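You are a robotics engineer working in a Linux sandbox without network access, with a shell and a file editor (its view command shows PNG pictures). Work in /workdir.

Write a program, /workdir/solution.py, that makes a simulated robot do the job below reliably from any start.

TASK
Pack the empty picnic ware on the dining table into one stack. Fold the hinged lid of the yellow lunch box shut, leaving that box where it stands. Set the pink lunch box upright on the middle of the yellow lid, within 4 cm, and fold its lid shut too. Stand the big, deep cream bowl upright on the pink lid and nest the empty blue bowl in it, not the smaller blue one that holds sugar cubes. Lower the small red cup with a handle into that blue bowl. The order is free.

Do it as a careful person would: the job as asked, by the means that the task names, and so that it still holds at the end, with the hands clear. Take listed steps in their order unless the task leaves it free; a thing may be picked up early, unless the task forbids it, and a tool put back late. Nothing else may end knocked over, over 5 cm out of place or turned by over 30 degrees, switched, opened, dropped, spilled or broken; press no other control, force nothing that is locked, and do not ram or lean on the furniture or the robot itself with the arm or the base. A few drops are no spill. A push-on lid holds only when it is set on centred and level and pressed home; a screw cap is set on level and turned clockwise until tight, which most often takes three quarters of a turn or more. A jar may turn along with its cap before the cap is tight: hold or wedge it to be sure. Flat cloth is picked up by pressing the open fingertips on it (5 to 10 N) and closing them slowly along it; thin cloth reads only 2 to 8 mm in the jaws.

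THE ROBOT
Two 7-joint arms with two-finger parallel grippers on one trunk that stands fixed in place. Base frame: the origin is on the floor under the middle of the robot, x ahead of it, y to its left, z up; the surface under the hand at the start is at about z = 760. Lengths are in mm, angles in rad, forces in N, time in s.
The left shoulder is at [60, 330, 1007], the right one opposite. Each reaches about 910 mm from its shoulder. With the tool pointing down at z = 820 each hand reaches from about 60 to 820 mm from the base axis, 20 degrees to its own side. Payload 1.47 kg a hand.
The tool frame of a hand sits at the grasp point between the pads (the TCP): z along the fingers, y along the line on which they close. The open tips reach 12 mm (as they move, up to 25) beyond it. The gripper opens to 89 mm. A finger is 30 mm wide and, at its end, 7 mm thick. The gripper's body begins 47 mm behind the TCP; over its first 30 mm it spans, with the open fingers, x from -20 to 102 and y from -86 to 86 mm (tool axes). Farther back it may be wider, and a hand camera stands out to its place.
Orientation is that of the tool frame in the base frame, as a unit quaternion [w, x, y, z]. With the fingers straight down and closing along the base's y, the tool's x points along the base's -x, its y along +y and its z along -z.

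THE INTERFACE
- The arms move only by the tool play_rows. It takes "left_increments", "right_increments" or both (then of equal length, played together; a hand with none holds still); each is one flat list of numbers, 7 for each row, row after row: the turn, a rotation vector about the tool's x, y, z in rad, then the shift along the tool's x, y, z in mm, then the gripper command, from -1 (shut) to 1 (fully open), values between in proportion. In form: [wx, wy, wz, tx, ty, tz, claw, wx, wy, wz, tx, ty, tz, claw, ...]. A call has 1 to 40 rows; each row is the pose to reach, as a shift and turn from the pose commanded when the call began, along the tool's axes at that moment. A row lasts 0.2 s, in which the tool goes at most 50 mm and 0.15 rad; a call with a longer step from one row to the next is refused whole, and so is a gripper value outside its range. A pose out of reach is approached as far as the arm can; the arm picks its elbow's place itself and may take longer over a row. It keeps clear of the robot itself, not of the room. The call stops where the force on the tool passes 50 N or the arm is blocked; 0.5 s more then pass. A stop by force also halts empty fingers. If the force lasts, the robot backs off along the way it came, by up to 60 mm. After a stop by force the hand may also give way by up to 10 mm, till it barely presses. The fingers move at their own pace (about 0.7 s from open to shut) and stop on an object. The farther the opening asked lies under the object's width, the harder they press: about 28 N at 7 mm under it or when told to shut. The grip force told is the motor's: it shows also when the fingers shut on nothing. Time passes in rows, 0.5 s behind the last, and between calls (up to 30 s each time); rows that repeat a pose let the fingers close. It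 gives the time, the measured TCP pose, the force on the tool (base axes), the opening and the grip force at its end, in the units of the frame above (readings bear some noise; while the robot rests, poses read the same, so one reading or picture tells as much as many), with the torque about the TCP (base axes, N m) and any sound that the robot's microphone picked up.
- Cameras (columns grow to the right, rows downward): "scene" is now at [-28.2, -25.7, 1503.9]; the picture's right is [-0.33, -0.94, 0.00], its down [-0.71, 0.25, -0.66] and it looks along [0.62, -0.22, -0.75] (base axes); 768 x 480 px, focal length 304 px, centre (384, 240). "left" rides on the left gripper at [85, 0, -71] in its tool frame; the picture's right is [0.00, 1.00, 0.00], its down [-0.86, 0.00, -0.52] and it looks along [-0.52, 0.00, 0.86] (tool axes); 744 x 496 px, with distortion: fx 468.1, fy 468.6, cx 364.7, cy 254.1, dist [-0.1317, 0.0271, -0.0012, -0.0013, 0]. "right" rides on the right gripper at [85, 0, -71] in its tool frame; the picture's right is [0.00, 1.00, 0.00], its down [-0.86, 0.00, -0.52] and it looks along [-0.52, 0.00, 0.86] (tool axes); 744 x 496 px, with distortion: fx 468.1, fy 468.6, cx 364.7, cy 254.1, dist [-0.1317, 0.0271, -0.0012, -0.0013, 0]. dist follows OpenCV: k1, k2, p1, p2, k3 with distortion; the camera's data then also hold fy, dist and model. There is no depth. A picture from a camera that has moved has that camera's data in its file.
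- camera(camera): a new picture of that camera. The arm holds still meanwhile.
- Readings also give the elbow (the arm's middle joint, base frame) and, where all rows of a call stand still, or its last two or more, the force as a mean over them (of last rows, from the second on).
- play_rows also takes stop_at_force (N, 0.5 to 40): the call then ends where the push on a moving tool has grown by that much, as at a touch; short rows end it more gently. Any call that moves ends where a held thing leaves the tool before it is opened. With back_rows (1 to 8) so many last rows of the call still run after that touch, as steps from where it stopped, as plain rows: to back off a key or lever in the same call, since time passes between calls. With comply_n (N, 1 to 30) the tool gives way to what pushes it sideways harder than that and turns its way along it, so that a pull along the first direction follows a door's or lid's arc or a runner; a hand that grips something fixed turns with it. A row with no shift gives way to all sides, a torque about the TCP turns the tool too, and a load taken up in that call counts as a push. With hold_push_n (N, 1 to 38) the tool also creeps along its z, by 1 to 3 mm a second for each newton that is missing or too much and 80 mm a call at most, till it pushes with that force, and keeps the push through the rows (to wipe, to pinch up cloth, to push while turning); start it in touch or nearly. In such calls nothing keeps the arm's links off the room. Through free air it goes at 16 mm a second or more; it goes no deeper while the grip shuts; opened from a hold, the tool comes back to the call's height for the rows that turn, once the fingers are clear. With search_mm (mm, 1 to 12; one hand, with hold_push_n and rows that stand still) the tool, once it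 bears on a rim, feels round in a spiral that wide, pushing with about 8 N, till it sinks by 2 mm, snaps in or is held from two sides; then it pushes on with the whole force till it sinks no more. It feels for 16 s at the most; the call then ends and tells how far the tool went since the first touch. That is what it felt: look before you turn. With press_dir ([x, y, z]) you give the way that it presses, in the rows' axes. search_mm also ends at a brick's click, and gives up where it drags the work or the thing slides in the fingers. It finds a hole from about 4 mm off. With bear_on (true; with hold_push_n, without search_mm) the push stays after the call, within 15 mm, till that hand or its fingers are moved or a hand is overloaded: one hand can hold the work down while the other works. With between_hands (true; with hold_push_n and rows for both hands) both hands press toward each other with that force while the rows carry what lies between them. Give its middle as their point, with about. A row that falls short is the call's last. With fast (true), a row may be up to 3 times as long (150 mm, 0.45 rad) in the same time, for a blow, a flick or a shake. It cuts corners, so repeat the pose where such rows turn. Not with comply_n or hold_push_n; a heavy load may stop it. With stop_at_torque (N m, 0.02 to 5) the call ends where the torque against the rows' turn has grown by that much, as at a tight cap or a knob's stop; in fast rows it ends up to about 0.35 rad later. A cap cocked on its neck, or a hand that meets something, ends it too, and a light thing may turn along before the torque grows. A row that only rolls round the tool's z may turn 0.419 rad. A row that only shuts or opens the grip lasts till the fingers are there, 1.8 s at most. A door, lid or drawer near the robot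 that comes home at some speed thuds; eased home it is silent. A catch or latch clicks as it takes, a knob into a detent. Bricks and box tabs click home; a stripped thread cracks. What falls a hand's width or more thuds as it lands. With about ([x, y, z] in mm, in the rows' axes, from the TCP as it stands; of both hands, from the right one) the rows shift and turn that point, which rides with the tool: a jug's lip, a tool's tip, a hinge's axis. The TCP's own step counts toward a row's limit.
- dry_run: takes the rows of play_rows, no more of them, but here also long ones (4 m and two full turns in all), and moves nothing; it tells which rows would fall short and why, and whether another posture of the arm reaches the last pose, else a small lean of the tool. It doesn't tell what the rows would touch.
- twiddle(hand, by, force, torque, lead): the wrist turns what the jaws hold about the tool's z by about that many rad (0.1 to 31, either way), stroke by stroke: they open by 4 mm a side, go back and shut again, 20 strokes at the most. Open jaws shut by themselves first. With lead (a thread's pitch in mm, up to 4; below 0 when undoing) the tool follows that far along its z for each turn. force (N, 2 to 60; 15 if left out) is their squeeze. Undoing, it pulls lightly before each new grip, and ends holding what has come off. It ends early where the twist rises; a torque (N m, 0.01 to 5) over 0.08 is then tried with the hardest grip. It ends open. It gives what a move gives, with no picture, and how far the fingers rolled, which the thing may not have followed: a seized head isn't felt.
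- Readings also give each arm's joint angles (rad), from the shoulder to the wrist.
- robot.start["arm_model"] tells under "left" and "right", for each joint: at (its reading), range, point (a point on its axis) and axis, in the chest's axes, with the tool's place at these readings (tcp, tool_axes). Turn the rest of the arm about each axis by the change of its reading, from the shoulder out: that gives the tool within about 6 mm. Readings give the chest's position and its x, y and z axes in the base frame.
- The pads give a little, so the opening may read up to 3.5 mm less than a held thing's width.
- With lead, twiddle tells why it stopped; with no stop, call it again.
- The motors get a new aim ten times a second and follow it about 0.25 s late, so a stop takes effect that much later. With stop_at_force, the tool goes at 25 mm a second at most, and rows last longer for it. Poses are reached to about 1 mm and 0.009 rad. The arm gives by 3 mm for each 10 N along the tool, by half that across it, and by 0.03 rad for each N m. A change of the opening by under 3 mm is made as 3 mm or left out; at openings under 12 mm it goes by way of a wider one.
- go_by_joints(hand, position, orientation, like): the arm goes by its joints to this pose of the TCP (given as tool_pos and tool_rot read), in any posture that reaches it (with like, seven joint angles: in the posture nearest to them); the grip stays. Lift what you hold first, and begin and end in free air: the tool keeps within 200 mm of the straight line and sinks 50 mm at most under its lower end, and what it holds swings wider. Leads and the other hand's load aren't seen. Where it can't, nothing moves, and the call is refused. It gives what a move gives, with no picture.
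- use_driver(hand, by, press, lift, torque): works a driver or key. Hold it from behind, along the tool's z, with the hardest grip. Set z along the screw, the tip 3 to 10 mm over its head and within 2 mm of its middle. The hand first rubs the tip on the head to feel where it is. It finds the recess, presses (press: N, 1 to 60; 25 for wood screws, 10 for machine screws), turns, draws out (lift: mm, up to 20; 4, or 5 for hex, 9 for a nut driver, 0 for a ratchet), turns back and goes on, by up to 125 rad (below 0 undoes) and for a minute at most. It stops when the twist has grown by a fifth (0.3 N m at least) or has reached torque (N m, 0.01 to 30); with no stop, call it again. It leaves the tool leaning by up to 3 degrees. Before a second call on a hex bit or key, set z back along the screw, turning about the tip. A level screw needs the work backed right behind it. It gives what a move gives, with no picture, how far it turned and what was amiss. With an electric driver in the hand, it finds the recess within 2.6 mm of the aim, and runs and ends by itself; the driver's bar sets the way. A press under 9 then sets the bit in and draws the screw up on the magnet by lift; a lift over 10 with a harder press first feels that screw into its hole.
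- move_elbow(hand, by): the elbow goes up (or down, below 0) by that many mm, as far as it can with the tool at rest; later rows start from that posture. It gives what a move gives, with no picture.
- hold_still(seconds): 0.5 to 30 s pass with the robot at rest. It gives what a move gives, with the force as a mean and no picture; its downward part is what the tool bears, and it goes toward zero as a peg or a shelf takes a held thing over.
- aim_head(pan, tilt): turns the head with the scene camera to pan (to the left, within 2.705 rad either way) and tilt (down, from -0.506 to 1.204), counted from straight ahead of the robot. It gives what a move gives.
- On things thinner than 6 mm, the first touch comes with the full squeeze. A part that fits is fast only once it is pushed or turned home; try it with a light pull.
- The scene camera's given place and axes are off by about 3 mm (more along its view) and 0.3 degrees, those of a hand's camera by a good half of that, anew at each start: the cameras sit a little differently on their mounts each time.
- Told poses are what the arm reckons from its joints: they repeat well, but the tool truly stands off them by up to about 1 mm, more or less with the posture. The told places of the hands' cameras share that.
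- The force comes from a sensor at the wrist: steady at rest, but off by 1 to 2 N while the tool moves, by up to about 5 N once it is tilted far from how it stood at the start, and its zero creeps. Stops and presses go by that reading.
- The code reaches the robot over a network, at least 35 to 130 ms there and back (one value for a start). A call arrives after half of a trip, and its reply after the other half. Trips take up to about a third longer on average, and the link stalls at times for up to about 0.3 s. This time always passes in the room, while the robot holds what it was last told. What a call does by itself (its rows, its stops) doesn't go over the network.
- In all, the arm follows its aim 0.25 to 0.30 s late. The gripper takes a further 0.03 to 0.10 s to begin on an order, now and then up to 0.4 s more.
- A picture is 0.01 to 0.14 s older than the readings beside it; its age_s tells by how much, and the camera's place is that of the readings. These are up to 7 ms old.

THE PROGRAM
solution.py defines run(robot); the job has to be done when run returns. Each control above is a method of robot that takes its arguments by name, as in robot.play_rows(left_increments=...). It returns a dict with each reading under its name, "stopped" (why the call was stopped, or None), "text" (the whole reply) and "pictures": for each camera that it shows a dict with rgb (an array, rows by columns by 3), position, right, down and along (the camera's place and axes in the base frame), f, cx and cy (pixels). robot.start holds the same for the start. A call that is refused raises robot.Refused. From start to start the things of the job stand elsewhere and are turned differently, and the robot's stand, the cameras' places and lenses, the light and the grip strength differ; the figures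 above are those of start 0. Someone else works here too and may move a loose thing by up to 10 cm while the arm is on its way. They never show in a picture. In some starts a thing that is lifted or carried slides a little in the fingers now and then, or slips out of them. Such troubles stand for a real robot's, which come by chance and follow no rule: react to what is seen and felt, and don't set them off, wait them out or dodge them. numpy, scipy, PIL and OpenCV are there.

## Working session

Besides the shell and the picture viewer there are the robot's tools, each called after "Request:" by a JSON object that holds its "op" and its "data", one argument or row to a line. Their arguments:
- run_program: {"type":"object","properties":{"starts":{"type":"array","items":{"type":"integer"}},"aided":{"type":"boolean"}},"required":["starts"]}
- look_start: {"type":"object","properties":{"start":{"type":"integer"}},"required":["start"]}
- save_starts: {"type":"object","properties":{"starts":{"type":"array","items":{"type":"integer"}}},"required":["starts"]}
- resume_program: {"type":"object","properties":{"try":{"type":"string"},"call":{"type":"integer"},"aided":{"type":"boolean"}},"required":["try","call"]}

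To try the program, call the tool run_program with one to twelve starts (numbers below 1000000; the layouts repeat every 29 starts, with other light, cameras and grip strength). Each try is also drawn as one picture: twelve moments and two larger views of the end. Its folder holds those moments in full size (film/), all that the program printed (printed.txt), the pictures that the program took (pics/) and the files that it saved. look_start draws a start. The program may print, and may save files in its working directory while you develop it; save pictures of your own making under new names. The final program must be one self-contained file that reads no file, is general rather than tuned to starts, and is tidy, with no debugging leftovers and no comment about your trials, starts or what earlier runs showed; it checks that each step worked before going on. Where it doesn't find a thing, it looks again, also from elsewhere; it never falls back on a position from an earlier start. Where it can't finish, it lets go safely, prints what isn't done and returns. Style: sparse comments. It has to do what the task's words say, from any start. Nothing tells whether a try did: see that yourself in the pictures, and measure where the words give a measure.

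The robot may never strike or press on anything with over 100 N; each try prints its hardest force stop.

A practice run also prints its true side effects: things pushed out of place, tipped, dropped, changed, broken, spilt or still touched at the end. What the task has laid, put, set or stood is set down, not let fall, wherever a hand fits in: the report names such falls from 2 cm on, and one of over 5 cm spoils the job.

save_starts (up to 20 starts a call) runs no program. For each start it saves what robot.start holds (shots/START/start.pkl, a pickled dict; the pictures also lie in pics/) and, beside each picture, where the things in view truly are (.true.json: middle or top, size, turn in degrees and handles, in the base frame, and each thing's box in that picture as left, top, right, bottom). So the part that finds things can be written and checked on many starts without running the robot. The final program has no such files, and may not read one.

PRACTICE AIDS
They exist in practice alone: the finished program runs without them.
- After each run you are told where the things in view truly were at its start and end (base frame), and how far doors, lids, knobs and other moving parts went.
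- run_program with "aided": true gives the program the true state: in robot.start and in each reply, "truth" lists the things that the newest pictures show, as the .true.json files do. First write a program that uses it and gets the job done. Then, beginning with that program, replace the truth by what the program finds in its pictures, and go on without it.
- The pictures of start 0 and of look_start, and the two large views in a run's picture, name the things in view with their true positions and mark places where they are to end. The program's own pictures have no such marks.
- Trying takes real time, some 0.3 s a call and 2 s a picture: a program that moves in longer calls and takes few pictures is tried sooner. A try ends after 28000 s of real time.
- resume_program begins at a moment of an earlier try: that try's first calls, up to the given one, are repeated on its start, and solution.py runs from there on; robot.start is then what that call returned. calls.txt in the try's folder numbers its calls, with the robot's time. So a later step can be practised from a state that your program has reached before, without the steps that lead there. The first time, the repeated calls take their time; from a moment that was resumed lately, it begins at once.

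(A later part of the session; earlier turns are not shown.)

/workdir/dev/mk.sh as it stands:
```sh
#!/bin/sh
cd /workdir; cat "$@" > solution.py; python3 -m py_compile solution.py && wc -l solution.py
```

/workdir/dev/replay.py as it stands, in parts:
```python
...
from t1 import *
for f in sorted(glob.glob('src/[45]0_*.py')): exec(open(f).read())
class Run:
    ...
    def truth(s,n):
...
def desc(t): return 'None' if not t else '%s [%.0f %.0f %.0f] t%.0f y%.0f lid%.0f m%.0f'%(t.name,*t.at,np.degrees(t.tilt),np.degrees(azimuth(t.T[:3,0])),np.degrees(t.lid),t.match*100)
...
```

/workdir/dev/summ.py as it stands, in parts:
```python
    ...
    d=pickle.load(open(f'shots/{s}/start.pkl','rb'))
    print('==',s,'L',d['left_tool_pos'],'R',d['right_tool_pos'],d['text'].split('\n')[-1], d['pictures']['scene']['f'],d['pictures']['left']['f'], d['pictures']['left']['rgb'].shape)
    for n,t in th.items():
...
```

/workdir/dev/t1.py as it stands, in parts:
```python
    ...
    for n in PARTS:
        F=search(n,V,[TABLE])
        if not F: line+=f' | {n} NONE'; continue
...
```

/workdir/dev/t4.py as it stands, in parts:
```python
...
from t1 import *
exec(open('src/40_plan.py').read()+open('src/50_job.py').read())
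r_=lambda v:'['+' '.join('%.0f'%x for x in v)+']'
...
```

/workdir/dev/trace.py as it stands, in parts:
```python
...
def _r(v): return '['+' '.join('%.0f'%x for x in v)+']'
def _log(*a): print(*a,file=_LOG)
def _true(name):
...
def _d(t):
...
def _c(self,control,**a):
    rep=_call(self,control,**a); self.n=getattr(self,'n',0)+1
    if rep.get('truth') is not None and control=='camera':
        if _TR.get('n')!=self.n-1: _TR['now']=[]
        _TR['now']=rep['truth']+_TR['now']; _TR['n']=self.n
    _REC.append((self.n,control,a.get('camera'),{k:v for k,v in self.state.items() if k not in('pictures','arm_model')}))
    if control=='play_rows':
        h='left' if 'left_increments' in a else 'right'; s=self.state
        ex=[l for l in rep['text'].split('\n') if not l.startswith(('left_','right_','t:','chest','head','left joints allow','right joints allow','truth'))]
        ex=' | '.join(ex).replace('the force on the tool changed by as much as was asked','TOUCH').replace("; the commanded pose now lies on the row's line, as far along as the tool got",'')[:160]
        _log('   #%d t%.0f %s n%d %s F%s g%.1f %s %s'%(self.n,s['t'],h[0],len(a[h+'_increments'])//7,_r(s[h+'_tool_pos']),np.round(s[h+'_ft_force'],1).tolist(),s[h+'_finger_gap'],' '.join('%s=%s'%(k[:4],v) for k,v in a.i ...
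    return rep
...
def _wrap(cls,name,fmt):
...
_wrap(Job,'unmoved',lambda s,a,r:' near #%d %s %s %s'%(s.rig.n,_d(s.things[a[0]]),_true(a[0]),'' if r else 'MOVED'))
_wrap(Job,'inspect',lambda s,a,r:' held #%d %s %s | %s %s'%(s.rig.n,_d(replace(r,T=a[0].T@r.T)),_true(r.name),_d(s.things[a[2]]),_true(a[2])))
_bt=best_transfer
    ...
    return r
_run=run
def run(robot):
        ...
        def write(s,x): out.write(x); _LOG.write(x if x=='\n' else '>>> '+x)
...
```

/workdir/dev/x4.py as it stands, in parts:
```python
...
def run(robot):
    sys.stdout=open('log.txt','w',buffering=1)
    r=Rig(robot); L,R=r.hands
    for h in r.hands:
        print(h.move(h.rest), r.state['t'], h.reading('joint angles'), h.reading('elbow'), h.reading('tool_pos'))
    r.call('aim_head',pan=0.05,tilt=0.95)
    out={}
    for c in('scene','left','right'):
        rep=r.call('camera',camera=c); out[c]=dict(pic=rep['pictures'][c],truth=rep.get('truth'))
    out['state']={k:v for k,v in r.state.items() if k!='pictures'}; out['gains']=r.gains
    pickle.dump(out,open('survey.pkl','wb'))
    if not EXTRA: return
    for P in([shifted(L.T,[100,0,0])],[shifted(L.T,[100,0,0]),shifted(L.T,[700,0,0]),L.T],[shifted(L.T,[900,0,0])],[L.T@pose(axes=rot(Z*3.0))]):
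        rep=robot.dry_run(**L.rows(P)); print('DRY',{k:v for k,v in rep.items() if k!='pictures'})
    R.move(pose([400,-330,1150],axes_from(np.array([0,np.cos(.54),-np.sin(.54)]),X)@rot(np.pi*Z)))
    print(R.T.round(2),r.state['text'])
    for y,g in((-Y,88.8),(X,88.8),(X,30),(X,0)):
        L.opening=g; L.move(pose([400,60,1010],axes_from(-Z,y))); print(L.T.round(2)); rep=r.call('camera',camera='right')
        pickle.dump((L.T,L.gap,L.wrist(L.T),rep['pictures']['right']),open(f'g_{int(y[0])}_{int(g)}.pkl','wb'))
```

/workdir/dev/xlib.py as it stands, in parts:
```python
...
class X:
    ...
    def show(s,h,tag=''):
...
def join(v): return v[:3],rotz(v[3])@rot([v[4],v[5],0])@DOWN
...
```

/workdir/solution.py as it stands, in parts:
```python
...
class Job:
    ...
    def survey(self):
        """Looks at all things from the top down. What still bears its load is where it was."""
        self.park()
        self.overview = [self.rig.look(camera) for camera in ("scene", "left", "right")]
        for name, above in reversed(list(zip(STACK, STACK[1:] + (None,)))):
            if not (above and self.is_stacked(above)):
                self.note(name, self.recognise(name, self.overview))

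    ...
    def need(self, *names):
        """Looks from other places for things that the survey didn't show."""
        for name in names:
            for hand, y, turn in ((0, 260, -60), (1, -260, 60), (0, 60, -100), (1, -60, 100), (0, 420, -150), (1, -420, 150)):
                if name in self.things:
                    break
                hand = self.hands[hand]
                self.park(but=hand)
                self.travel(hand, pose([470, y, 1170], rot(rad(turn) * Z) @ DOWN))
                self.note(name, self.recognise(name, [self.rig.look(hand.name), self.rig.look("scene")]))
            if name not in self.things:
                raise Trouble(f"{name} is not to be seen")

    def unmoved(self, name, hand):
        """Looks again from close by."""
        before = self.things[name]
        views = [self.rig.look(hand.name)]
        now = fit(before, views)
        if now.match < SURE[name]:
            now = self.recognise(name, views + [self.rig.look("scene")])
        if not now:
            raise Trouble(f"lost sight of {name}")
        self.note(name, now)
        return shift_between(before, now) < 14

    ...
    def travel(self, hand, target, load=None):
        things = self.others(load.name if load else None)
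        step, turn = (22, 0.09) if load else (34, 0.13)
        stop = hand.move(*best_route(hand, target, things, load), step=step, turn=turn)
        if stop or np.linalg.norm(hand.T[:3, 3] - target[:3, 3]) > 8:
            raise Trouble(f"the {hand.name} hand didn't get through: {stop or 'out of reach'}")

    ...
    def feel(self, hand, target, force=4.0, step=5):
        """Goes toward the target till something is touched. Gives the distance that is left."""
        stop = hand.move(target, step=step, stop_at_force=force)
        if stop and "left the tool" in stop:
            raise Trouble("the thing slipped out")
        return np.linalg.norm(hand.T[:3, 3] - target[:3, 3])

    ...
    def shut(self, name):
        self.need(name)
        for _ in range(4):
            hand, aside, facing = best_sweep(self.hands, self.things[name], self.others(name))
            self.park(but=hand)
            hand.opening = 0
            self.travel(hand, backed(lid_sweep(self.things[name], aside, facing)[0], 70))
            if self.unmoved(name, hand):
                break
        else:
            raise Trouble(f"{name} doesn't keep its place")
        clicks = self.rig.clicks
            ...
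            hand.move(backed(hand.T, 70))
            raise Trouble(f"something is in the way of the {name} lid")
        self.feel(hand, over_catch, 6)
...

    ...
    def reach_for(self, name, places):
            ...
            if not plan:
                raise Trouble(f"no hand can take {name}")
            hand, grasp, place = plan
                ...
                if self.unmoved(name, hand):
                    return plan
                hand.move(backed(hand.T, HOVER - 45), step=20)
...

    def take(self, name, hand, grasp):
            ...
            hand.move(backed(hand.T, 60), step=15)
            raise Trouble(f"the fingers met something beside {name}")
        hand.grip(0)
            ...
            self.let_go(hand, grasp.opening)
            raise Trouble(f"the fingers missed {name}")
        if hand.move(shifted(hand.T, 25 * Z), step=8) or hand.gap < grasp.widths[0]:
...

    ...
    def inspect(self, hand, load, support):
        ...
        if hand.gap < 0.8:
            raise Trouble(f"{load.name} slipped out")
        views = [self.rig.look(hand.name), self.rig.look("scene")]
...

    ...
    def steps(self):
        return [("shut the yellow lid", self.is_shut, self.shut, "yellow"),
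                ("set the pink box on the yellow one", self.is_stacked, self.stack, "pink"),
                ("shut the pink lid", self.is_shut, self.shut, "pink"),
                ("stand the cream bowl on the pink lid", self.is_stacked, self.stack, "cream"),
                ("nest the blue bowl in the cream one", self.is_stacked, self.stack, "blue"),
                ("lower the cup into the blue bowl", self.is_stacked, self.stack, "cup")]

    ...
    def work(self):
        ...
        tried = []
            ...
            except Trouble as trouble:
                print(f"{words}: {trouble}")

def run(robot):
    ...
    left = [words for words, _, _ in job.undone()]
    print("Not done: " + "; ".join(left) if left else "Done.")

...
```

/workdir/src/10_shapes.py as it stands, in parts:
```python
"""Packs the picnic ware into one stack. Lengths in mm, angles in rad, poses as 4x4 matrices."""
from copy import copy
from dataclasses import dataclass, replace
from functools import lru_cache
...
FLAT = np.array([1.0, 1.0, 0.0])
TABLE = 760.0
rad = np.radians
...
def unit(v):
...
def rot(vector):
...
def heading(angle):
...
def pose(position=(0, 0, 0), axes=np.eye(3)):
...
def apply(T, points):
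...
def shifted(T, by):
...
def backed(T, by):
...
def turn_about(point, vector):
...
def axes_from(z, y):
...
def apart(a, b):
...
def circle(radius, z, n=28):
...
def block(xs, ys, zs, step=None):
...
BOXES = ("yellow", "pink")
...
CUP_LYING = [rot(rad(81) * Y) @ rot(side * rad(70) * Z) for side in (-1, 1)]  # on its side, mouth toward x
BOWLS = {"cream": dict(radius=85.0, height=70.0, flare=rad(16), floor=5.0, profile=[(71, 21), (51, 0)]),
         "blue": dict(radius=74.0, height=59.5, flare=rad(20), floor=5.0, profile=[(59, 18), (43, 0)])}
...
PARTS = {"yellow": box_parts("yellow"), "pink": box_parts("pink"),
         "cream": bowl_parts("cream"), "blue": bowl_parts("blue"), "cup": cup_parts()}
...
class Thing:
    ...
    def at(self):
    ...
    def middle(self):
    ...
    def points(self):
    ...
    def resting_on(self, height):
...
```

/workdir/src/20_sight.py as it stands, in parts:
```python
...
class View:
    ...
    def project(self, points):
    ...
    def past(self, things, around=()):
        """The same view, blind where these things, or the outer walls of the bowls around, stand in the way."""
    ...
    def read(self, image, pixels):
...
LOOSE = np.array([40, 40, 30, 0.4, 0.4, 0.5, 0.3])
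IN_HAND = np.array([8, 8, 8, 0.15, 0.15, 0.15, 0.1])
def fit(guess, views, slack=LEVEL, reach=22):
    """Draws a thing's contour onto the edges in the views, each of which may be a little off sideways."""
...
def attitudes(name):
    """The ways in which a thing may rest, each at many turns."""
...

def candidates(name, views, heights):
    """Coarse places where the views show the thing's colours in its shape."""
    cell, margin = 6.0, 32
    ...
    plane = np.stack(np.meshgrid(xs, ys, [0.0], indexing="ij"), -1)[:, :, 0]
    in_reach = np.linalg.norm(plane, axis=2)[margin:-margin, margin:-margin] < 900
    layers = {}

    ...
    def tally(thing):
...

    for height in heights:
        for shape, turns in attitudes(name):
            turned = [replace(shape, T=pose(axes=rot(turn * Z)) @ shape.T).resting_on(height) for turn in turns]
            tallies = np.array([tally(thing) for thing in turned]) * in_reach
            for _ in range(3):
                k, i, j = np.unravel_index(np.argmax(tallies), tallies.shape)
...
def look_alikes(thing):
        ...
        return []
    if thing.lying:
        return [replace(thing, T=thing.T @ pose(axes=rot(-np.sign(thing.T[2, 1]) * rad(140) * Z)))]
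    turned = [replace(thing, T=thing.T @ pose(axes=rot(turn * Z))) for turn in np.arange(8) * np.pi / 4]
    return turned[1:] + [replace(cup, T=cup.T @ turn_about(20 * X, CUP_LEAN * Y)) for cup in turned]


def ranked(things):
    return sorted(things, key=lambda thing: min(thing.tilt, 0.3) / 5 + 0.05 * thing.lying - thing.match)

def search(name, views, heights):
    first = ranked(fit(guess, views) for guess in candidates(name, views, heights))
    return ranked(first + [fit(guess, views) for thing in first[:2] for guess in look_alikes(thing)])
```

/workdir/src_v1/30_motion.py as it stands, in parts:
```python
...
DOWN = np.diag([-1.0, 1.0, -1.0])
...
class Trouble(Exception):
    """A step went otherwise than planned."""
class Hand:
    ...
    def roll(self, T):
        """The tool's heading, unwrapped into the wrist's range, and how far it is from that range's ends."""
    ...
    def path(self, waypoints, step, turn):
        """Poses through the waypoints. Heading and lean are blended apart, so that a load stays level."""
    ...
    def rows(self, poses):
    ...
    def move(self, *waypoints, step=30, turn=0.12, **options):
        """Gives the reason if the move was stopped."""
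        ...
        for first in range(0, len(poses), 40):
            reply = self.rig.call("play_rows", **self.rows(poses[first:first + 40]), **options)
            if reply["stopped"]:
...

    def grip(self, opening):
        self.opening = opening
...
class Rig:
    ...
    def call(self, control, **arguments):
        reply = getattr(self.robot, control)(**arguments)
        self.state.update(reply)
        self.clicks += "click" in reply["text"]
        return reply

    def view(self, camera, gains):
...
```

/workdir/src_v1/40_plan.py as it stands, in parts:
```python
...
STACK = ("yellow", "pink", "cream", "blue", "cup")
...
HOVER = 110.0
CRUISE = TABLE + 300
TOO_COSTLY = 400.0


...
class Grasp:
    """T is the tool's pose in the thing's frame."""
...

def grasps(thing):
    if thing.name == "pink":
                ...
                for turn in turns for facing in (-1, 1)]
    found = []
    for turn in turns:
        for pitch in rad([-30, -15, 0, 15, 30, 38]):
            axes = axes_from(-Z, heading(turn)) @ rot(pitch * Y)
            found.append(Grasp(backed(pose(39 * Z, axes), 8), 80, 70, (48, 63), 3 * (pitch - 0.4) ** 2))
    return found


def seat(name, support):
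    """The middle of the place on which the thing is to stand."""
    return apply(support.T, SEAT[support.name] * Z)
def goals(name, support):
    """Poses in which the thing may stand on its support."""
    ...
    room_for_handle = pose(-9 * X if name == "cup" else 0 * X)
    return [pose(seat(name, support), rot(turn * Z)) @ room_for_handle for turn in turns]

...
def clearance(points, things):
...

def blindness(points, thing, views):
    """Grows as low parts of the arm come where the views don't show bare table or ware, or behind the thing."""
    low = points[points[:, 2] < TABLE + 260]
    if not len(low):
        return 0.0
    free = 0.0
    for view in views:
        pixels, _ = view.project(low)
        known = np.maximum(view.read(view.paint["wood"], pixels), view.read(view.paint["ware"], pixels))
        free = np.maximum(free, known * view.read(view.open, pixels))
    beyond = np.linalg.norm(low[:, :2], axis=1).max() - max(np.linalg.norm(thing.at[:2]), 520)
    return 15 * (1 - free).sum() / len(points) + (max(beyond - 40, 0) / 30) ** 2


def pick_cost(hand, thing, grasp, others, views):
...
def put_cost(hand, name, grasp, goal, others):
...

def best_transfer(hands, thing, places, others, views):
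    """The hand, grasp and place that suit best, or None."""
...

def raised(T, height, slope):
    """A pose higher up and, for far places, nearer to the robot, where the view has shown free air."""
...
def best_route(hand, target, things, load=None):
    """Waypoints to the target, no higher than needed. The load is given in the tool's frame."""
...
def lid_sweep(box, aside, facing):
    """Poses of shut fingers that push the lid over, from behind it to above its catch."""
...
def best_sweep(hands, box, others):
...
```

```bash
cd /workdir && python3 - <<'E'
def sub(f,a,b):
    s=open(f).read(); assert s.count(a)==1,(f,a,s.count(a)); open(f,'w').write(s.replace(a,b))
f='src/20_sight.py'
sub(f,'''def candidates(name, views, heights):
    """Coarse places where the views show the thing's colours in its shape."""''','''def candidates(name, views, floors):
    """Coarse places where the views show the thing's colours in its shape. A floor is a middle and a radius."""''')
sub(f,'''    in_reach = np.linalg.norm(plane, axis=2)[margin:-margin, margin:-margin] < 900
''','')
sub(f,'''    for height in heights:
        for shape, turns in attitudes(name):
            turned = [replace(shape, T=pose(axes=rot(turn * Z)) @ shape.T).resting_on(height) for turn in turns]
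            tallies = np.array([tally(thing) for thing in turned]) * in_reach
''','''    for middle, radius in floors:
        on_floor = np.linalg.norm(plane - middle * FLAT, axis=2)[margin:-margin, margin:-margin] < radius
        for shape, turns in attitudes(name):
            turned = [replace(shape, T=pose(axes=rot(turn * Z)) @ shape.T).resting_on(middle[2]) for turn in turns]
            tallies = np.array([tally(thing) for thing in turned]) * on_floor
''')
sub(f,'''def search(name, views, heights):
    first = ranked(fit(guess, views) for guess in candidates(name, views, heights))''','''def search(name, views, floors):
    first = ranked(fit(guess, views) for guess in candidates(name, views, floors))''')
sub('dev/t1.py','search(n,V,[TABLE])','search(n,V,[(TABLE*Z,900)])')

f='src/30_motion.py'
sub(f,'''    def grip(self, opening):''','''    def reaches(self, *waypoints):
        poses = self.path([self.T, *waypoints], 140, 0.4)
        try:
            return "short" not in self.rig.robot.dry_run(**self.rows(poses[:40]))["text"]
        except self.rig.robot.Refused:
            return False

    def grip(self, opening):''')
sub(f,'''        reply = getattr(self.robot, control)(**arguments)
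''','''        try:
            reply = getattr(self.robot, control)(**arguments)
        except self.robot.Refused as refusal:
            raise Trouble(f"{control} was refused: {refusal}") from refusal
''')

f='src/40_plan.py'
sub(f,'''    found = []
    for turn in turns:
        for pitch in rad([-30, -15, 0, 15, 30, 38]):
            axes = axes_from(-Z, heading(turn)) @ rot(pitch * Y)
            found.append(Grasp(backed(pose(39 * Z, axes), 8), 80, 70, (48, 63), 3 * (pitch - 0.4) ** 2))
    return found
''','''    if thing.lying:
        return [side_grasp(np.sign(thing.T[2, 1]), rad(over_handle), rad(pitch), facing)
                for over_handle in (33, 42) for pitch in (30, 38, 45, 52, 65, 81) for facing in (-1, 1)]
    return [Grasp(backed(pose(39 * Z, axes_from(-Z, heading(turn)) @ rot(pitch * Y)), 8), 80, 70, CUP_WIDTHS,
                  3 * (pitch - 0.4) ** 2)
            for turn in turns for pitch in rad([-30, -15, 0, 15, 30, 38])]
''')
sub(f,'''def grasps(thing):''','''def side_grasp(up, over_handle, pitch, facing):
    """Across a lying cup, with one finger above its handle and both just past its axis."""
    fingers = -Z * np.cos(pitch) - heading(up * (over_handle + np.pi / 2)) * np.sin(pitch)
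    T = pose(39 * Z, axes_from(fingers, facing * heading(up * over_handle)))
    return Grasp(backed(T, 22 - (11 - 15 * np.cos(pitch)) / np.sin(pitch)), 72, 70, CUP_WIDTHS)


def grasps(thing):''')
sub(f,'''TOO_COSTLY = 400.0
''','''CUP_WIDTHS = (46, 63)
TOO_COSTLY = 400.0
''')
sub(f,'''def blindness(points, thing, views):
    """Grows as low parts of the arm come where the views don't show bare table or ware, or behind the thing."""
    low = points[points[:, 2] < TABLE + 260]
    if not len(low):
        return 0.0
    free = 0.0
    for view in views:
        pixels, _ = view.project(low)
        known = np.maximum(view.read(view.paint["wood"], pixels), view.read(view.paint["ware"], pixels))
        free = np.maximum(free, known * view.read(view.open, pixels))
    beyond = np.linalg.norm(low[:, :2], axis=1).max() - max(np.linalg.norm(thing.at[:2]), 520)
    return 15 * (1 - free).sum() / len(points) + (max(beyond - 40, 0) / 30) ** 2
''','''def seen_free(points, views):
    """1 for each point behind which some view shows bare table or ware."""
    free = 0.0
    for view in views:
        pixels, _ = view.project(points)
        known = np.maximum(view.read(view.paint["wood"], pixels), view.read(view.paint["ware"], pixels))
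        free = np.maximum(free, known * view.read(view.open, pixels))
    return free


def blindness(points, thing, views):
    """Grows as low parts of the arm come where other things may stand, or behind the thing."""
    low = points[points[:, 2] < TABLE + 260]
    if not len(low):
        return 0.0
    beyond = np.linalg.norm(low[:, :2], axis=1).max() - max(np.linalg.norm(thing.at[:2]), 520)
    return 15 * (1 - seen_free(low, views)).sum() / len(points) + (max(beyond - 40, 0) / 30) ** 2


def spare_places(thing, others, views):
    """Poses on bare table before the robot, from which the thing is easier to take."""
    radius = 160 if thing.name in BOXES else 110
    disc = np.vstack([circle(radius * share, 0, 16) for share in (0.3, 0.65, 1)])
    spots = [spot for spot in np.unique(block((390, 560), (-320, 400), (TABLE, TABLE), 50), axis=0)
             if seen_free(spot + disc, views).mean() > 0.92 and clearance(spot + disc + 40 * Z, others) > 25]
    spots.sort(key=lambda spot: apart(spot, np.array([430, 100, 0])))
    if thing.lying:
        attitude, turns = CUP_LYING[int(thing.T[2, 1] > 0)], np.pi + np.array([-0.7, -0.35, 0, 0.35, 0.7])
    else:
        attitude, turns = np.eye(3), np.arange(8) * np.pi / 4
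    return [replace(thing, T=pose(spot, rot(turn * Z) @ attitude)).resting_on(TABLE).T
            for spot in spots[:3] for turn in turns]
''')
s=open(f).read()
a=s.index('def best_transfer'); b=s.index('def raised')
s=s[:a]+'''def transfers(hands, thing, places, others, views):
    """The hands, grasps and places that suit best, in that order."""
    picks = [(pick_cost(hand, thing, grasp, others, views), hand, grasp) for hand in hands for grasp in grasps(thing)]
    plans = []
    for cost, hand, grasp in sorted(picks, key=lambda pick: pick[0]):
        if cost > TOO_COSTLY or len(plans) > 20:
            break
        start, _ = hand.roll(thing.T @ grasp.T)
        costs = [put_cost(hand, thing.name, grasp, place, others) + (hand.roll(place @ grasp.T)[0] - start) ** 2 / 4
                 for place in places]
        if costs and min(costs) < TOO_COSTLY / 3:
            plans.append((cost + min(costs), hand, grasp, places[np.argmin(costs)]))
    return [plan[1:] for plan in sorted(plans, key=lambda plan: plan[0])[:8]]


'''+s[b:]
open(f,'w').write(s)
E
cat > src/45_load.py <<'E'
# ---------------------------------------------------------------- a thing in a hand

class Load:
    def __init__(self, hand, thing, grasp):
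        self.hand, self.grasp, self.name = hand, grasp, thing.name
        self.in_tool = replace(thing, T=np.linalg.inv(grasp.T))
        self.in_sight = True

    @property
    def in_room(self):
        return replace(self.in_tool, T=self.hand.T @ self.in_tool.T)

    @property
    def gone(self):
        return self.hand.gap < self.grasp.widths[0]

    @property
    def loose(self):
        tool = np.linalg.inv(self.in_tool.T)
        slide = np.linalg.norm(tool[:3, 3] - self.grasp.T[:3, 3])
        if self.name in BOWLS:
            slide = tool[2, 3] - self.grasp.T[2, 3]
        turn = np.linalg.norm(tool[2, :3] - self.grasp.T[2, :3])
        return not self.in_sight or slide > 12 or turn > rad(20 if self.name == "cup" else 10)

    def slid_poses(self):
        """Where the thing may be once it has slid along the fingers and sagged about their tips."""
        now, T = self.in_room, self.hand.T
        tips = apply(T, 20 * Z)
        sag = unit(np.cross(Z, now.middle - tips))
        return [replace(now, T=turn_about(tips, rad(angle) * sag) @ shifted(now.T, slide * T[:3, 2]))
                for slide in (0, 12, 24) for angle in (0, 12, 24)]

    def look(self):
        """Finds how the thing sits in the fingers. Gives the views, blind where it hangs."""
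        views = [self.hand.rig.look(camera) for camera in (self.hand.name, "scene")]
        found = fit(self.in_room, views, IN_HAND, 12)
        if found.match < 0.75:
            rival = max((fit(guess, views, IN_HAND, 16) for guess in self.slid_poses()), key=lambda thing: thing.match)
            found = rival if rival.match > found.match + 0.08 else found
        self.in_sight = found.match > 0.4
        if self.in_sight:
            self.in_tool = replace(found, T=np.linalg.inv(self.hand.T) @ found.T)
        return [view.past([self.in_room]) for view in views]

    def seated(self, place):
        """The tool's pose at which the thing stands in this place."""
        if self.name in BOWLS:
            planned = place @ self.grasp.T @ self.in_tool.T
            place = pose(place[:3, 3], axes_from(place[:3, 2], planned[:3, 1]))
        return place @ np.linalg.inv(self.in_tool.T)


E
cat > src/50_job.py <<'E'
# ---------------------------------------------------------------- the job

SURE = {"yellow": 0.72, "pink": 0.72, "cream": 0.72, "blue": 0.75, "cup": 0.66}
LIKELY = {"yellow": 0.45, "pink": 0.45, "cream": 0.45, "blue": 0.62, "cup": 0.45}
LOOKOUTS = ((260, -60), (-260, 60), (60, -100), (-60, 100), (420, -150), (-420, 150))
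TRIES = 7


def shift_between(a, b):
    """How far the body of a thing lies from where it was."""
    if a.name in BOWLS:
        return np.linalg.norm(a.at - b.at) + 80 * np.linalg.norm(a.T[:3, 2] - b.T[:3, 2])
    body = PARTS[a.name][0].points
    return np.linalg.norm(apply(a.T, body) - apply(b.T, body), axis=1).max() + 100 * (abs(a.lid - b.lid) > rad(15))


class Job:
    def __init__(self, robot):
        self.rig = Rig(robot)
        self.hands = self.rig.hands
        self.things = {}
        self.mistaken = []
        self.latched = set()
        self.overview = []

    def others(self, name):
        return [thing for thing in self.things.values() if thing.name != name]

    def below(self, name):
        return STACK[STACK.index(name) - 1]

    # Looking

    def recognise(self, name, views):
        known = self.things.get(name)
        earlier = [thing for thing in self.others(name) if STACK.index(thing.name) < STACK.index(name)]
        in_line = [thing for thing in self.others(name) if known and apart(thing.at, known.at) < 60]
        on_top = [thing for thing in in_line if thing not in earlier and thing.at[2] > known.at[2]]
        around = [thing for thing in in_line if thing in earlier and thing.name in BOWLS]
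        views = [view.past(on_top, around) for view in views]
        found = [fit(known, views)] if known else []
        if not found or found[0].match < SURE[name]:
            floors = [(seat(thing), 120) for thing in earlier if seat(thing)[2] > TABLE + 30]
            found = ranked(found + search(name, views, [(TABLE * Z, 900)] + floors))
        found = [thing for thing in found if thing.match > SURE[name]
                 or all(other.name != name or apart(other.at, thing.at) > 40 for other in self.mistaken)]
        if found and not on_top:
            askew = fit(found[0], views, LOOSE, 14)
            found = [askew] if askew.match > found[0].match + 0.1 else found
        return found[0] if found and found[0].match > LIKELY[name] else None

    def survey(self):
        """Looks at all things from the top down. What still bears its load is where it was."""
        self.park()
        self.overview = [self.rig.look(camera) for camera in ("scene", "left", "right")]
        for name, above in reversed(list(zip(STACK, STACK[1:] + (None,)))):
            if not (above and self.is_stacked(above)):
                self.note(name, self.recognise(name, self.overview))

    def note(self, name, thing):
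        self.things.pop(name, None)
        if thing:
            self.things[name] = thing
            if thing.lid > rad(15):
                self.latched.discard(name)

    def need(self, *names):
        """Looks from other places for things that the survey didn't show."""
        for name in names:
            for y, turn in LOOKOUTS:
                if name not in self.things:
                    hand = self.hands[y < 0]
                    self.park(but=hand)
                    self.travel(hand, pose([470, y, 1170], rot(rad(turn) * Z) @ DOWN))
                    self.note(name, self.recognise(name, [self.rig.look(hand.name), self.rig.look("scene")]))
            if name not in self.things:
                raise Trouble(f"{name} is not to be seen")

    def unmoved(self, name, hand):
        """Looks again from close by."""
        before = self.things[name]
        views = [self.rig.look(hand.name)]
        now = fit(before, views)
        if now.match < SURE[name]:
            now = self.recognise(name, views + [self.rig.look("scene")])
        stayed = now and shift_between(before, now) < 14
        if not now or stayed and now.match < (LIKELY[name] + SURE[name]) / 2:
            self.mistaken.append(self.things.pop(name))
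            raise Trouble(f"{name} isn't where it seemed to be")
        self.note(name, now)
        return stayed

    # Moving about

    def travel(self, hand, target):
        stop = hand.move(*best_route(hand, target, self.others(None)), step=34, turn=0.13)
        if stop or np.linalg.norm(hand.T[:3, 3] - target[:3, 3]) > 8:
            raise Trouble(f"the {hand.name} hand didn't get through: {stop or 'out of reach'}")

    def park(self, but=None):
        for hand in self.hands:
            if hand is not but and np.abs(hand.T - hand.rest).max() > 5:
                self.travel(hand, hand.rest)

    def feel(self, hand, target, force=4.0, step=5):
        """Goes toward the target till something is touched. Gives the distance that is left."""
        hand.move(target, step=step, stop_at_force=force)
        return np.linalg.norm(hand.T[:3, 3] - target[:3, 3])

    # Lids

    def shut(self, name):
        self.need(name)
        for _ in range(4):
            hand, aside, facing = best_sweep(self.hands, self.things[name], self.others(name))
            self.park(but=hand)
            hand.opening = 0
            self.travel(hand, backed(lid_sweep(self.things[name], aside, facing)[0], 70))
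            if self.unmoved(name, hand):
                break
        else:
            raise Trouble(f"{name} doesn't keep its place")
        clicks = self.rig.clicks
        *sweep, over_catch = lid_sweep(self.things[name], aside, facing)
        if sweep and (self.feel(hand, sweep[0], step=8) > 5 or hand.move(*sweep[1:], step=15)):
            hand.move(backed(hand.T, 70))
            raise Trouble(f"something is in the way of the {name} lid")
        self.feel(hand, over_catch, 6)
        self.feel(hand, backed(over_catch, -28), 3, 3)
        for force in (10, 17, 24, 31, 38):
            if self.rig.clicks == clicks:
                self.rig.call("play_rows", **hand.rows([hand.T] * 8), hold_push_n=force)
        self.things[name] = replace(self.things[name], lid=0.0)
        hand.move(backed(over_catch, 30), step=15)
        if self.rig.clicks > clicks:
            self.latched.add(name)

    # Carrying

    def plan(self, name, places):
        thing = self.things[name]
        for hand, grasp, place in transfers(self.hands, thing, places, self.others(name), self.overview):
            pick, put = thing.T @ grasp.T, place @ grasp.T
            if hand.reaches(backed(pick, HOVER), pick, shifted(pick, 80 * Z), shifted(put, 90 * Z), put):
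                return hand, grasp, place
        return None

    def reach_for(self, name, support):
        """Brings a hand to the thing. Where none can stack it from there, the plan is to set it elsewhere first."""
        for _ in range(5):
            direct = self.plan(name, goals(name, self.things[support]))
            plan = direct or self.plan(name, spare_places(self.things[name], self.others(name), self.overview))
            if not plan:
                raise Trouble(f"no hand can take {name}")
            hand, grasp, place = plan
            self.park(but=hand)
            hand.opening = grasp.opening
            self.travel(hand, backed(self.things[name].T @ grasp.T, HOVER))
            if self.unmoved(name, hand):
                hand.move(backed(self.things[name].T @ grasp.T, 45), step=15)
                if self.unmoved(name, hand):
                    return hand, grasp, place, support if direct else None
                hand.move(backed(hand.T, HOVER - 45), step=20)
        raise Trouble(f"{name} doesn't keep its place")

    def take(self, name, hand, grasp):
        thing = self.things[name]
        hand.move(backed(thing.T @ grasp.T, 42), step=8)
        if self.feel(hand, thing.T @ grasp.T) > 5:
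            hand.move(backed(hand.T, 60), step=15)
            raise Trouble(f"the fingers met something beside {name}")
        hand.grip(0)
        if not grasp.widths[0] < hand.gap < grasp.widths[1]:
            self.let_go(hand, grasp.opening)
            raise Trouble(f"the fingers missed {name}")
        return Load(hand, thing, grasp)

    def let_go(self, hand, opening):
        hand.grip(opening)
        hand.move(backed(hand.T, 45), step=6)
        hand.move(backed(hand.T, 40), step=20)

    def watch(self, load, place, support):
        """Looks at the load, and at its support once that is near. Gives the place, moved along with the support."""
        if load.gone:
            raise Trouble(f"{load.name} slipped out")
        views = load.look()
        if not support or apart(load.in_room.at, place[:3, 3]) > 220:
            return place
        before = self.things[support]
        now = fit(before, views, reach=12)
        if now.match < 0.4:
            now = self.recognise(support, views)
        if not now or now.match < 0.6 or support in BOXES and shift_between(before, now) < 12:
            return place
        self.things[support] = now
        return shifted(place, now.at - before.at) if support in BOWLS else now.T @ np.linalg.inv(before.T) @ place

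    def over(self, load, place):
        """The tool's pose at which the load hangs just clear of all that stands at the place."""
        tops = [thing.points()[:, 2].max() for thing in self.others(load.name) if apart(thing.at, place[:3, 3]) < 60]
        bottom = replace(load.in_tool, T=place).points()[:, 2].min()
        return shifted(load.seated(place), (max(tops + [bottom]) + 40 - bottom) * Z)

    def bring(self, load, place, support=None, turn_back=False):
        """Carries the load over the place, leg by leg."""
        hand = load.hand
        for _ in range(8):
            place = self.watch(load, place, support)
            target = self.over(load, place)
            if apart(load.in_room.at, place[:3, 3]) < 30 and abs(hand.T[2, 3] - target[2, 3]) < 30:
                return place
            if load.loose and turn_back:
                raise Trouble(f"{load.name} slid in the fingers")
            route = best_route(hand, target, self.others(load.name), load.in_tool)
            poses = hand.path([hand.T, *route], 22, 0.09)
            leg = poses if len(poses) < 13 else poses[:-8][:18]
            stop = hand.move(*leg, step=30, turn=0.13)
            if not load.gone and (stop or np.linalg.norm(hand.T[:3, 3] - leg[-1][:3, 3]) > 10):
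                raise Trouble(f"the {hand.name} hand didn't get through: {stop or 'out of reach'}")
            turn_back = turn_back and apart(load.in_room.at, place[:3, 3]) > 220
        raise Trouble(f"{load.name} didn't get to its place")

    def set_down(self, load, place, support):
        hand = load.hand
        for last in (False, False, True):
            target = load.seated(place)
            if load.name == "blue" and support:
                outward = unit((target[:3, 3] - place[:3, 3]) * FLAT)
                target = turn_about(place[:3, 3], rad(3) * np.cross(outward, Z)) @ shifted(target, -outward)
            above = shifted(target, (self.over(load, place)[2, 3] - target[2, 3]) * Z)
            hand.move(above, step=8, turn=0.05)
            early = self.feel(hand, shifted(target, -25 * Z), 3.5, 4) - 25
            if load.gone:
                raise Trouble(f"{load.name} slipped out")
            if early < (12 if load.name == "blue" else 6) or last:
                break
            hand.move(above, step=10)
            place = self.watch(load, place, support)
        self.things[load.name] = replace(load.in_tool, T=place)

    def put_back(self, load, origin):
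        with suppress(Trouble):
            self.bring(load, origin)
            load.hand.move(self.over(load, origin), step=8, turn=0.05)
        if not load.gone:
            drop = load.hand.T[2, 3] - (origin @ load.grasp.T)[2, 3]
            self.feel(load.hand, shifted(load.hand.T, -(drop + 5) * Z), 4, 5)

    def stack(self, name):
        self.need(self.below(name), name)
        hand, grasp, place, support = self.reach_for(name, self.below(name))
        origin = self.things[name].T
        load = self.take(name, hand, grasp)
        try:
            hand.move(shifted(hand.T, 32 * Z), step=8)
            self.set_down(load, self.bring(load, place, support, turn_back=True), support)
        except Trouble:
            self.put_back(load, origin)
            raise
        finally:
            self.let_go(hand, grasp.release)

    # The whole

    def is_shut(self, name):
        return name in self.latched and name in self.things

    def is_stacked(self, name):
        thing, support = self.things.get(name), self.things.get(self.below(name))
        if not thing or not support:
            return False
        off, high, tilt = {"pink": (22, 10, 6), "cream": (25, 10, 8), "blue": (22, 16, 15), "cup": (35, 18, 30)}[name]
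        place = seat(support)
        return apart(thing.at, place) < off and abs(thing.at[2] - place[2]) < high and thing.tilt < rad(tilt)

    def steps(self):
        return [("shut the yellow lid", self.is_shut, self.shut, "yellow"),
                ("set the pink box on the yellow one", self.is_stacked, self.stack, "pink"),
                ("shut the pink lid", self.is_shut, self.shut, "pink"),
                ("stand the cream bowl on the pink lid", self.is_stacked, self.stack, "cream"),
                ("nest the blue bowl in the cream one", self.is_stacked, self.stack, "blue"),
                ("lower the cup into the blue bowl", self.is_stacked, self.stack, "cup")]

    def undone(self):
        return [(words, action, name) for words, done, action, name in self.steps() if not done(name)]

    def work(self):
        self.rig.call("aim_head", pan=0.05, tilt=0.95)
        tried = []
        while True:
            self.survey()
            if not self.undone():
                return
            words, action, name = self.undone()[0]
            if tried.count(words) >= TRIES:
                return
            tried.append(words)
            try:
                action(name)
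            except Trouble as trouble:
                print(f"{words}: {trouble}")


def run(robot):
    job = Job(robot)
    try:
        job.work()
    except Trouble as trouble:
        print(trouble)
    left = [words for words, _, _ in job.undone()]
    print("Not done: " + "; ".join(left) if left else "Done.")
E
python3 - <<'E'
import os; os.chdir('/workdir')
def sub(f,a,b):
    s=open(f).read(); assert s.count(a)==1,(f,a,s.count(a)); open(f,'w').write(s.replace(a,b))
sub('src/10_shapes.py','from copy import copy\n','from contextlib import suppress\nfrom copy import copy\n')
f='src/40_plan.py'
sub(f,'''def seat(name, support):
    """The middle of the place on which the thing is to stand."""''','''def seat(support):
    """The middle of the place on which the next thing is to stand."""''')
sub(f,'pose(seat(name, support), rot','pose(seat(support), rot')
sub('dev/replay.py',"src/[45]0_*.py","src/[45]?_*.py")
f='dev/trace.py'
s=open(f).read()
a=s.index("_wrap(Job,'inspect'"); b=s.index('_run=run')
s=s[:a]+'''_wrap(Load,'look',lambda s,a,r:' held #%d %s %s %s'%(s.hand.rig.n,_d(s.in_room),_true(s.name),'UNSEEN' if not s.in_sight else 'LOOSE' if s.loose else ''))
def _pl(s,a,r):
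    if not r: return 'PLAN none'
    h,g,p=r; thing=s.things[a[0]]; o=s.others(a[0]); T=thing.T@g.T; G=p@g.T
    return ' '.join(map(str,('PLAN',thing.name,h.name,'at',_r(T[:3,3]),'z',np.round(T[:3,2],2),'x',np.round(T[:3,0],2),'cost %.1f'%pick_cost(h,thing,g,o,s.overview),'to',_r(G[:3,3]),'z',np.round(G[:3,2],2),'cost %.1f'%put_cost(h,thing.name,g,p,o))))
_wrap(Job,'plan',_pl)
_reaches=Hand.reaches
def _rc(self,*w):
    r=_reaches(self,*w); self.rig.dry=getattr(self.rig,'dry',0)+1
    if not r: _log(' dry run fails',self.name,_r(w[1][:3,3]),np.round(w[1][:3,2],2),_r(w[-1][:3,3]),np.round(w[-1][:3,2],2))
    return r
Hand.reaches=_rc
_li=Load.__init__
def _linit(self,hand,thing,grasp):
    _li(self,hand,thing,grasp); _TR['load']=self; _TR['rel']=None; _TR['t0']=hand.rig.state['t']; _slide(hand.rig.state)
Load.__init__=_linit
def _slide(st):
    L=_TR.get('load')
    if not L or not st.get('truth'): return ''
    if L.hand.opening>0: _TR['load']=None; return ''
    n={'pink':'lunch box','cream':'mixing bowl','blue':'soup bowl','cup':'coffee cup'}[L.name]
    c=[t for t in st['truth'] if t['name']==n]
    if not c: return ' rel?'
    c=min(c,key=lambda t:np.linalg.norm(t['centre']-L.in_room.middle-20*Z))
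    rel=apply(np.linalg.inv(L.hand.T),np.array(c['centre'],float))
    if _TR['rel'] is None: _TR['rel']=rel
    d=rel-_TR['rel']
    return ' +%.1fs rel%s t%d'%(st['t']-_TR['t0'],_r(d),c['tilt'])+(' SLID' if np.linalg.norm(d)>8 else '')
'''+s[b:]
s=s.replace("if 'incr' not in k),ex))","if 'incr' not in k),ex+_slide(s)))")
open(f,'w').write(s)
E
dev/mk.sh src/*.py dev/trace.py; cat dev/t4.py; cat runs/009_start0/calls.txt | head -5
```

```text
1307 solution.py
import sys; sys.path.insert(0,'dev')
from t1 import *
exec(open('src/40_plan.py').read()+open('src/50_job.py').read())
r_=lambda v:'['+' '.join('%.0f'%x for x in v)+']'
for s in map(int,sys.argv[1:]):
    th=start_truth(s); r=Rig(Fake(pickle.load(open(f'shots/{s}/start.pkl','rb')))); V=[r.look(c) for c in('scene','left','right')]
    W={n:Thing(n,pose(t['p']*[1,1,0]+TABLE*Z,rot(t['yaw']*Z)),t.get('lid',0)) for n,t in th.items()}
    t0=time.time(); line=f'{s:2d}'
    for n in STACK:
        O=[t for t in W.values() if t.name!=n]
        if n not in W: line+=' unseen'; continue
        if n!='yellow':
            p=best_transfer(r.hands,W[n],goals(n,W[STACK[STACK.index(n)-1]]),O,V)
            if not p: line+=f' | {n} NOPLAN'; W[n]=replace(W[n],T=goals(n,W[STACK[STACK.index(n)-1]])[0])
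            else:
                h,g,pl=p; T=W[n].T@g.T
                line+=f' | {n[:2]} {h.name[0]} {pick_cost(h,W[n],g,O,V):.0f}+{put_cost(h,n,g,pl,O):.0f} l{np.degrees(np.arccos(-T[2,2])):.0f}@{np.degrees(azimuth(T[:3,2])):.0f}'+(f' f{pl[0,0]:.0f}' if n=='pink' else '')
                W[n]=replace(W[n],T=pl)
        if n in BOXES:
            h,a,f=best_sweep(r.hands,W[n],O); line+=f' sw {h.name[0]}{a},{f}'; W[n]=replace(W[n],lid=0)
    print(line,'%.1fs'%(time.time()-t0),flush=True)
1 1.5 s aim_head
2 10.2 s play_rows
3 11.4 s play_rows
4 20.1 s play_rows
5 21.3 s play_rows
```

```bash
cd /workdir && python3 - <<'E'
s=open('dev/t4.py').read()
s=s.replace("exec(open('src/40_plan.py').read()+open('src/50_job.py').read())","exec(''.join(open(f).read() for f in sorted(glob.glob('src/[45]?_*.py'))))")
s=s.replace("p=best_transfer(r.hands,W[n],goals(n,W[STACK[STACK.index(n)-1]]),O,V)","""if n=='cup':
                res=''
                for k in range(8):
                    c=replace(W[n],T=pose(W[n].at,rot(k*np.pi/4*Z)@CUP_LYING[k%2])).resting_on(TABLE)
                    q=transfers(r.hands,c,goals(n,W['blue']),O,V)
                    if q: h,g,pl=q[0]; res+=' %s%.0f+%.0f'%(h.name[0],pick_cost(h,c,g,O,V),put_cost(h,n,g,pl,O))
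                    else: res+=' s' if transfers(r.hands,c,spare_places(c,O,V),O,V) else ' -'
            p=(transfers(r.hands,W[n],goals(n,W[STACK[STACK.index(n)-1]]),O,V)+[None])[0]""")
s=s.replace("print(line,","print(line,res,")
open('dev/t4.py','w').write(s)
E
(python3 dev/t4.py 0 1 2 3 4 5 6 > /tmp/a.txt & python3 - > /tmp/b.txt <<'E'
import sys; sys.path.insert(0,'dev')
from replay import *
R=Run('009_start3')
V=R.views(39); h=R.rig.hands[1]
th=R.truth(32)['pink']; G=np.linalg.inv(th.T)@pose(R.rec[34][3]['right_tool_pos'],Rotation.from_quat(np.roll(R.rec[34][3]['right_tool_rot'],-1)).as_matrix())
L=Load(h,th,Grasp(G,36,22,(1,12)))
print(desc(fit(L.in_room,V,IN_HAND,12)))
for g in L.slid_poses(): print(desc(g),'->',desc(fit(g,V,IN_HAND,16)))
for s,n in ((0,131),(1,114),(2,141)):
    R=Run(f'009_start{s}'); V=R.views(n); T=R.truth(n)
    J=Job.__new__(Job); J.mistaken=[]; J.things=dict(T); J.things['cup']=replace(T['cup'],T=shifted(T['cup'].T,[6,-5,0]))
    t0=time.time(); print(desc(T['cup']),'|',desc(J.recognise('cup',V)),time.time()-t0)
    del J.things['cup']; print('   unknown:',desc(J.recognise('cup',V)))
E
wait); cat /tmp/a.txt /tmp/b.txt
```

```text
 0 sw r0,-1 | pi r 10+1 l7@-175 f1 sw r0,-1 | cr r 2+1 l16@30 | bl r 3+5 l20@-15 | cu l 6+15 l30@47  - - l35+18 l28+18 l28+19 r30+16 - s 2.6s
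 1 sw l0,-1 | pi r 15+1 l7@157 f1 sw r0,-1 | cr r 2+1 l16@-60 | bl r 2+5 l20@-15 | cu l 5+5 l15@-86  s l318+28 l29+28 l27+18 r31+16 l27+17 r31+16 r55+26 3.7s
 2 sw r0,-1 | pi r 10+2 l7@27 f1 sw r0,-1 | cr r 2+1 l16@30 | bl l 2+6 l20@-15 | cu l 3+4 l30@32  s s l33+26 l29+16 l27+17 l27+16 l246+16 s 3.1s
 3 sw l0,-1 | pi r 18+1 l7@-19 f1 sw r0,-1 | cr r 2+1 l16@45 | bl l 2+6 l20@-30 | cu l 2+4 l30@-34  s s l37+16 l27+17 l27+17 l27+16 r41+10 s 3.2s
 4 sw r45,-1 | pi r 10+1 l7@-63 f1 sw r0,-1 | cr r 2+1 l16@-45 | bl r 2+5 l20@15 | cu l 8+8 l30@-58  - - l36+17 l28+18 l29+18 l28+18 - s 2.2s
 5 sw r0,-1 | pi l 9+1 l7@139 f1 sw r0,-1 | cr l 2+1 l16@-60 | bl l 1+6 l20@-30 | cu l 8+4 l15@-68  s - l41+16 l29+17 l27+16 l28+16 - s 2.7s
 6 sw l0,-1 | pi l 11+1 l7@-151 f1 sw r0,-1 | cr r 1+1 l16@30 | bl l 2+6 l20@-45 | cu l 7+5 l15@-28  s s l35+26 l31+17 l29+17 l27+16 l39+27 l270+26 3.0s
pink [391 -145 856] t6 y-0 lid105 m30
pink [391 -150 857] t1 y-0 lid105 m0 -> pink [389 -142 857] t3 y4 lid105 m21
pink [390 -144 836] t13 y0 lid105 m0 -> pink [390 -138 836] t7 y0 lid105 m18
pink [387 -134 816] t25 y1 lid105 m0 -> pink [380 -128 809] t21 y0 lid107 m67
pink [391 -151 845] t1 y-0 lid105 m0 -> pink [389 -145 845] t4 y2 lid105 m22
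pink [389 -143 824] t13 y0 lid105 m0 -> pink [384 -133 819] t15 y-1 lid105 m48
pink [386 -131 805] t25 y1 lid105 m0 -> pink [387 -129 796] t22 y-0 lid105 m88
pink [391 -153 833] t1 y-0 lid105 m0 -> pink [396 -146 830] t5 y-1 lid105 m25
pink [389 -142 812] t13 y0 lid105 m0 -> pink [381 -132 803] t17 y-1 lid104 m59
pink [385 -127 793] t25 y1 lid105 m0 -> pink [386 -129 795] t21 y0 lid106 m88
cup [481 -193 920] t0 y-18 lid0 m0 | cup [480 -194 919] t0 y-24 lid0 m81 0.13372111320495605
   unknown: None
cup [385 -207 920] t0 y99 lid0 m0 | cup [388 -204 920] t0 y100 lid0 m87 0.11675167083740234
   unknown: cup [388 -203 919] t0 y101 lid0 m67
cup [450 -109 918] t0 y158 lid0 m0 | cup [458 -106 920] t17 y160 lid0 m73 4.464758634567261
   unknown: None
```

```bash
cd /workdir && python3 - <<'E'
def sub(f,a,b):
    s=open(f).read(); assert s.count(a)==1,(f,a,s.count(a)); open(f,'w').write(s.replace(a,b))
f='src/20_sight.py'
sub(f,'''        on_floor = np''','''        if middle[2] > TABLE:
            yield Thing(name, pose(middle))
        on_floor = np''')
f='src/40_plan.py'
sub(f,"(11 - 15 * np.cos(pitch))","(11 - 15 * abs(np.cos(pitch)))")
sub(f,"for over_handle in (33, 42) for pitch in (30, 38, 45, 52, 65, 81) for facing in (-1, 1)]","for over_handle in (27, 34, 42) for pitch in (30, 38, 45, 52, 65, 81, 95, 110) for facing in (-1, 1)]")
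sub(f,'''    """The hands, grasps and places that suit best, in that order."""''','''    """The ways that suit best, each as cost, hand, grasp and place."""''')
sub(f,"return [plan[1:] for plan in sorted(plans, key=lambda plan: plan[0])[:8]]","return sorted(plans, key=lambda plan: plan[0])[:8]")
sub(f,"min(costs) < TOO_COSTLY / 3","min(costs) < TOO_COSTLY")
f='src/50_job.py'
sub(f,"around = [thing for thing in in_line if thing in earlier and thing.name in BOWLS]","around = [thing for thing in earlier if thing.name in BOWLS and (thing in in_line or thing.at[2] > TABLE + 30)]")
s=open(f).read()
a=s.index('    def plan('); b=s.index('            hand, grasp, place = plan')
s=s[:a]+'''    def plan(self, name, support):
        """Where the thing is hard to stack from its place, it goes to a spare one first, with no support."""
        thing, others = self.things[name], self.others(name)
        ways = ((support, goals(name, self.things[support]), 0),
                (None, spare_places(thing, others, self.overview), TOO_COSTLY if name in self.set_aside else 60))
        plans = [(cost + detour, *plan, onto) for onto, places, detour in ways
                 for cost, *plan in transfers(self.hands, thing, places, others, self.overview)]
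        for _, hand, grasp, place, onto in sorted(plans, key=lambda plan: plan[0]):
            pick, put = thing.T @ grasp.T, place @ grasp.T
            if hand.reaches(backed(pick, HOVER), pick, shifted(pick, 80 * Z), shifted(put, 90 * Z), put):
                return hand, grasp, place, onto
        raise Trouble(f"no hand can take {name}")

    def reach_for(self, name, support):
        for _ in range(5):
            plan = self.plan(name, support)
'''+s[b:]
s=s.replace("            hand, grasp, place = plan\n","            hand, grasp, *_ = plan\n").replace("return hand, grasp, place, support if direct else None","return plan")
s=s.replace("        self.latched = set()\n","        self.latched = set()\n        self.set_aside = set()\n")
s=s.replace("""turn_back=True), support)
""","""turn_back=True), support)
            if not support:
                self.set_aside.add(name)
""")
open(f,'w').write(s)
sub('dev/trace.py',"h,g,p=r; thing","h,g,p,_=r; thing")
s=open('dev/t4.py').read().replace("h,g,pl=q[0]","_,h,g,pl=q[0]").replace("h,g,pl=p;","_,h,g,pl=p;").replace("res+=' s' if transfers(r.hands,c,spare_places(c,O,V),O,V) else ' -'","q=transfers(r.hands,c,spare_places(c,O,V),O,V); res+=' s%.0f'%q[0][0] if q else ' -'").replace("if q: _,","if q and q[0][0]<100: _,").replace("else: q=","else: q=")
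open('dev/t4.py','w').write(s)
E
(python3 dev/t4.py 0 1 2 3 4 5 6 7 > /tmp/a.txt & python3 dev/t4.py 8 9 10 11 12 14 15 16 > /tmp/b.txt; wait); cat /tmp/a.txt /tmp/b.txt | sed 's/.*| cu/cu/'; dev/mk.sh src/*.py dev/trace.py
```

```text
cu l 6+15 l30@47  s24 s33 l35+18 l28+19 l28+19 r29+16 - s21 3.2s
cu l 5+5 l15@-86  s21 s18 l29+28 l27+18 r30+16 l27+17 r31+16 r55+26 5.7s
cu l 3+4 l30@32  s22 s20 l33+26 l29+16 l27+17 l27+16 l40+16 s20 4.8s
cu l 2+4 l30@-34  s22 s19 l37+16 l27+17 l27+17 l27+16 r35+16 s18 5.6s
cu l 8+8 l30@-58  s29 s41 l36+17 l28+18 l29+18 l28+18 - s24 3.3s
cu l 8+4 l15@-68  s26 s23 l41+16 l29+17 l27+16 l28+16 s42 s23 4.5s
cu l 7+5 l15@-28  s25 s21 l35+26 l31+17 l29+17 l27+16 l41+16 s21 5.0s
cu l 2+5 l30@6  s22 s20 l32+27 l29+17 l27+17 l28+17 s244 s19 3.6s
cu l 5+3 l15@-42  s25 s25 l40+17 l28+17 l27+17 l28+17 s252 s21 3.7s
cu l 7+6 l15@16  s24 s23 l35+17 l27+18 r29+16 r28+16 r58+11 s21 4.0s
cu l 6+4 l30@-18  s31 - s38 l35+17 l28+17 l29+16 - s29 2.5s
cu l 5+4 l15@-55  s22 s20 l32+27 l28+17 l27+16 l27+16 l40+26 s20 4.8s
cu l 6+5 l15@-60  s25 s24 l36+17 l28+18 r29+16 r28+16 r55+11 s20 4.2s
cu l 6+5 l30@-13  s28 - l41+17 l29+17 l28+17 l28+17 - s27 2.8s
cu l 2+4 l30@44  s21 s18 l30+27 l28+17 l28+17 l27+16 r43+10 s18 5.8s
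cu l 4+4 l30@28  s24 s21 l30+27 l28+17 l27+17 l28+16 s32 s19 4.5s
1313 solution.py
```

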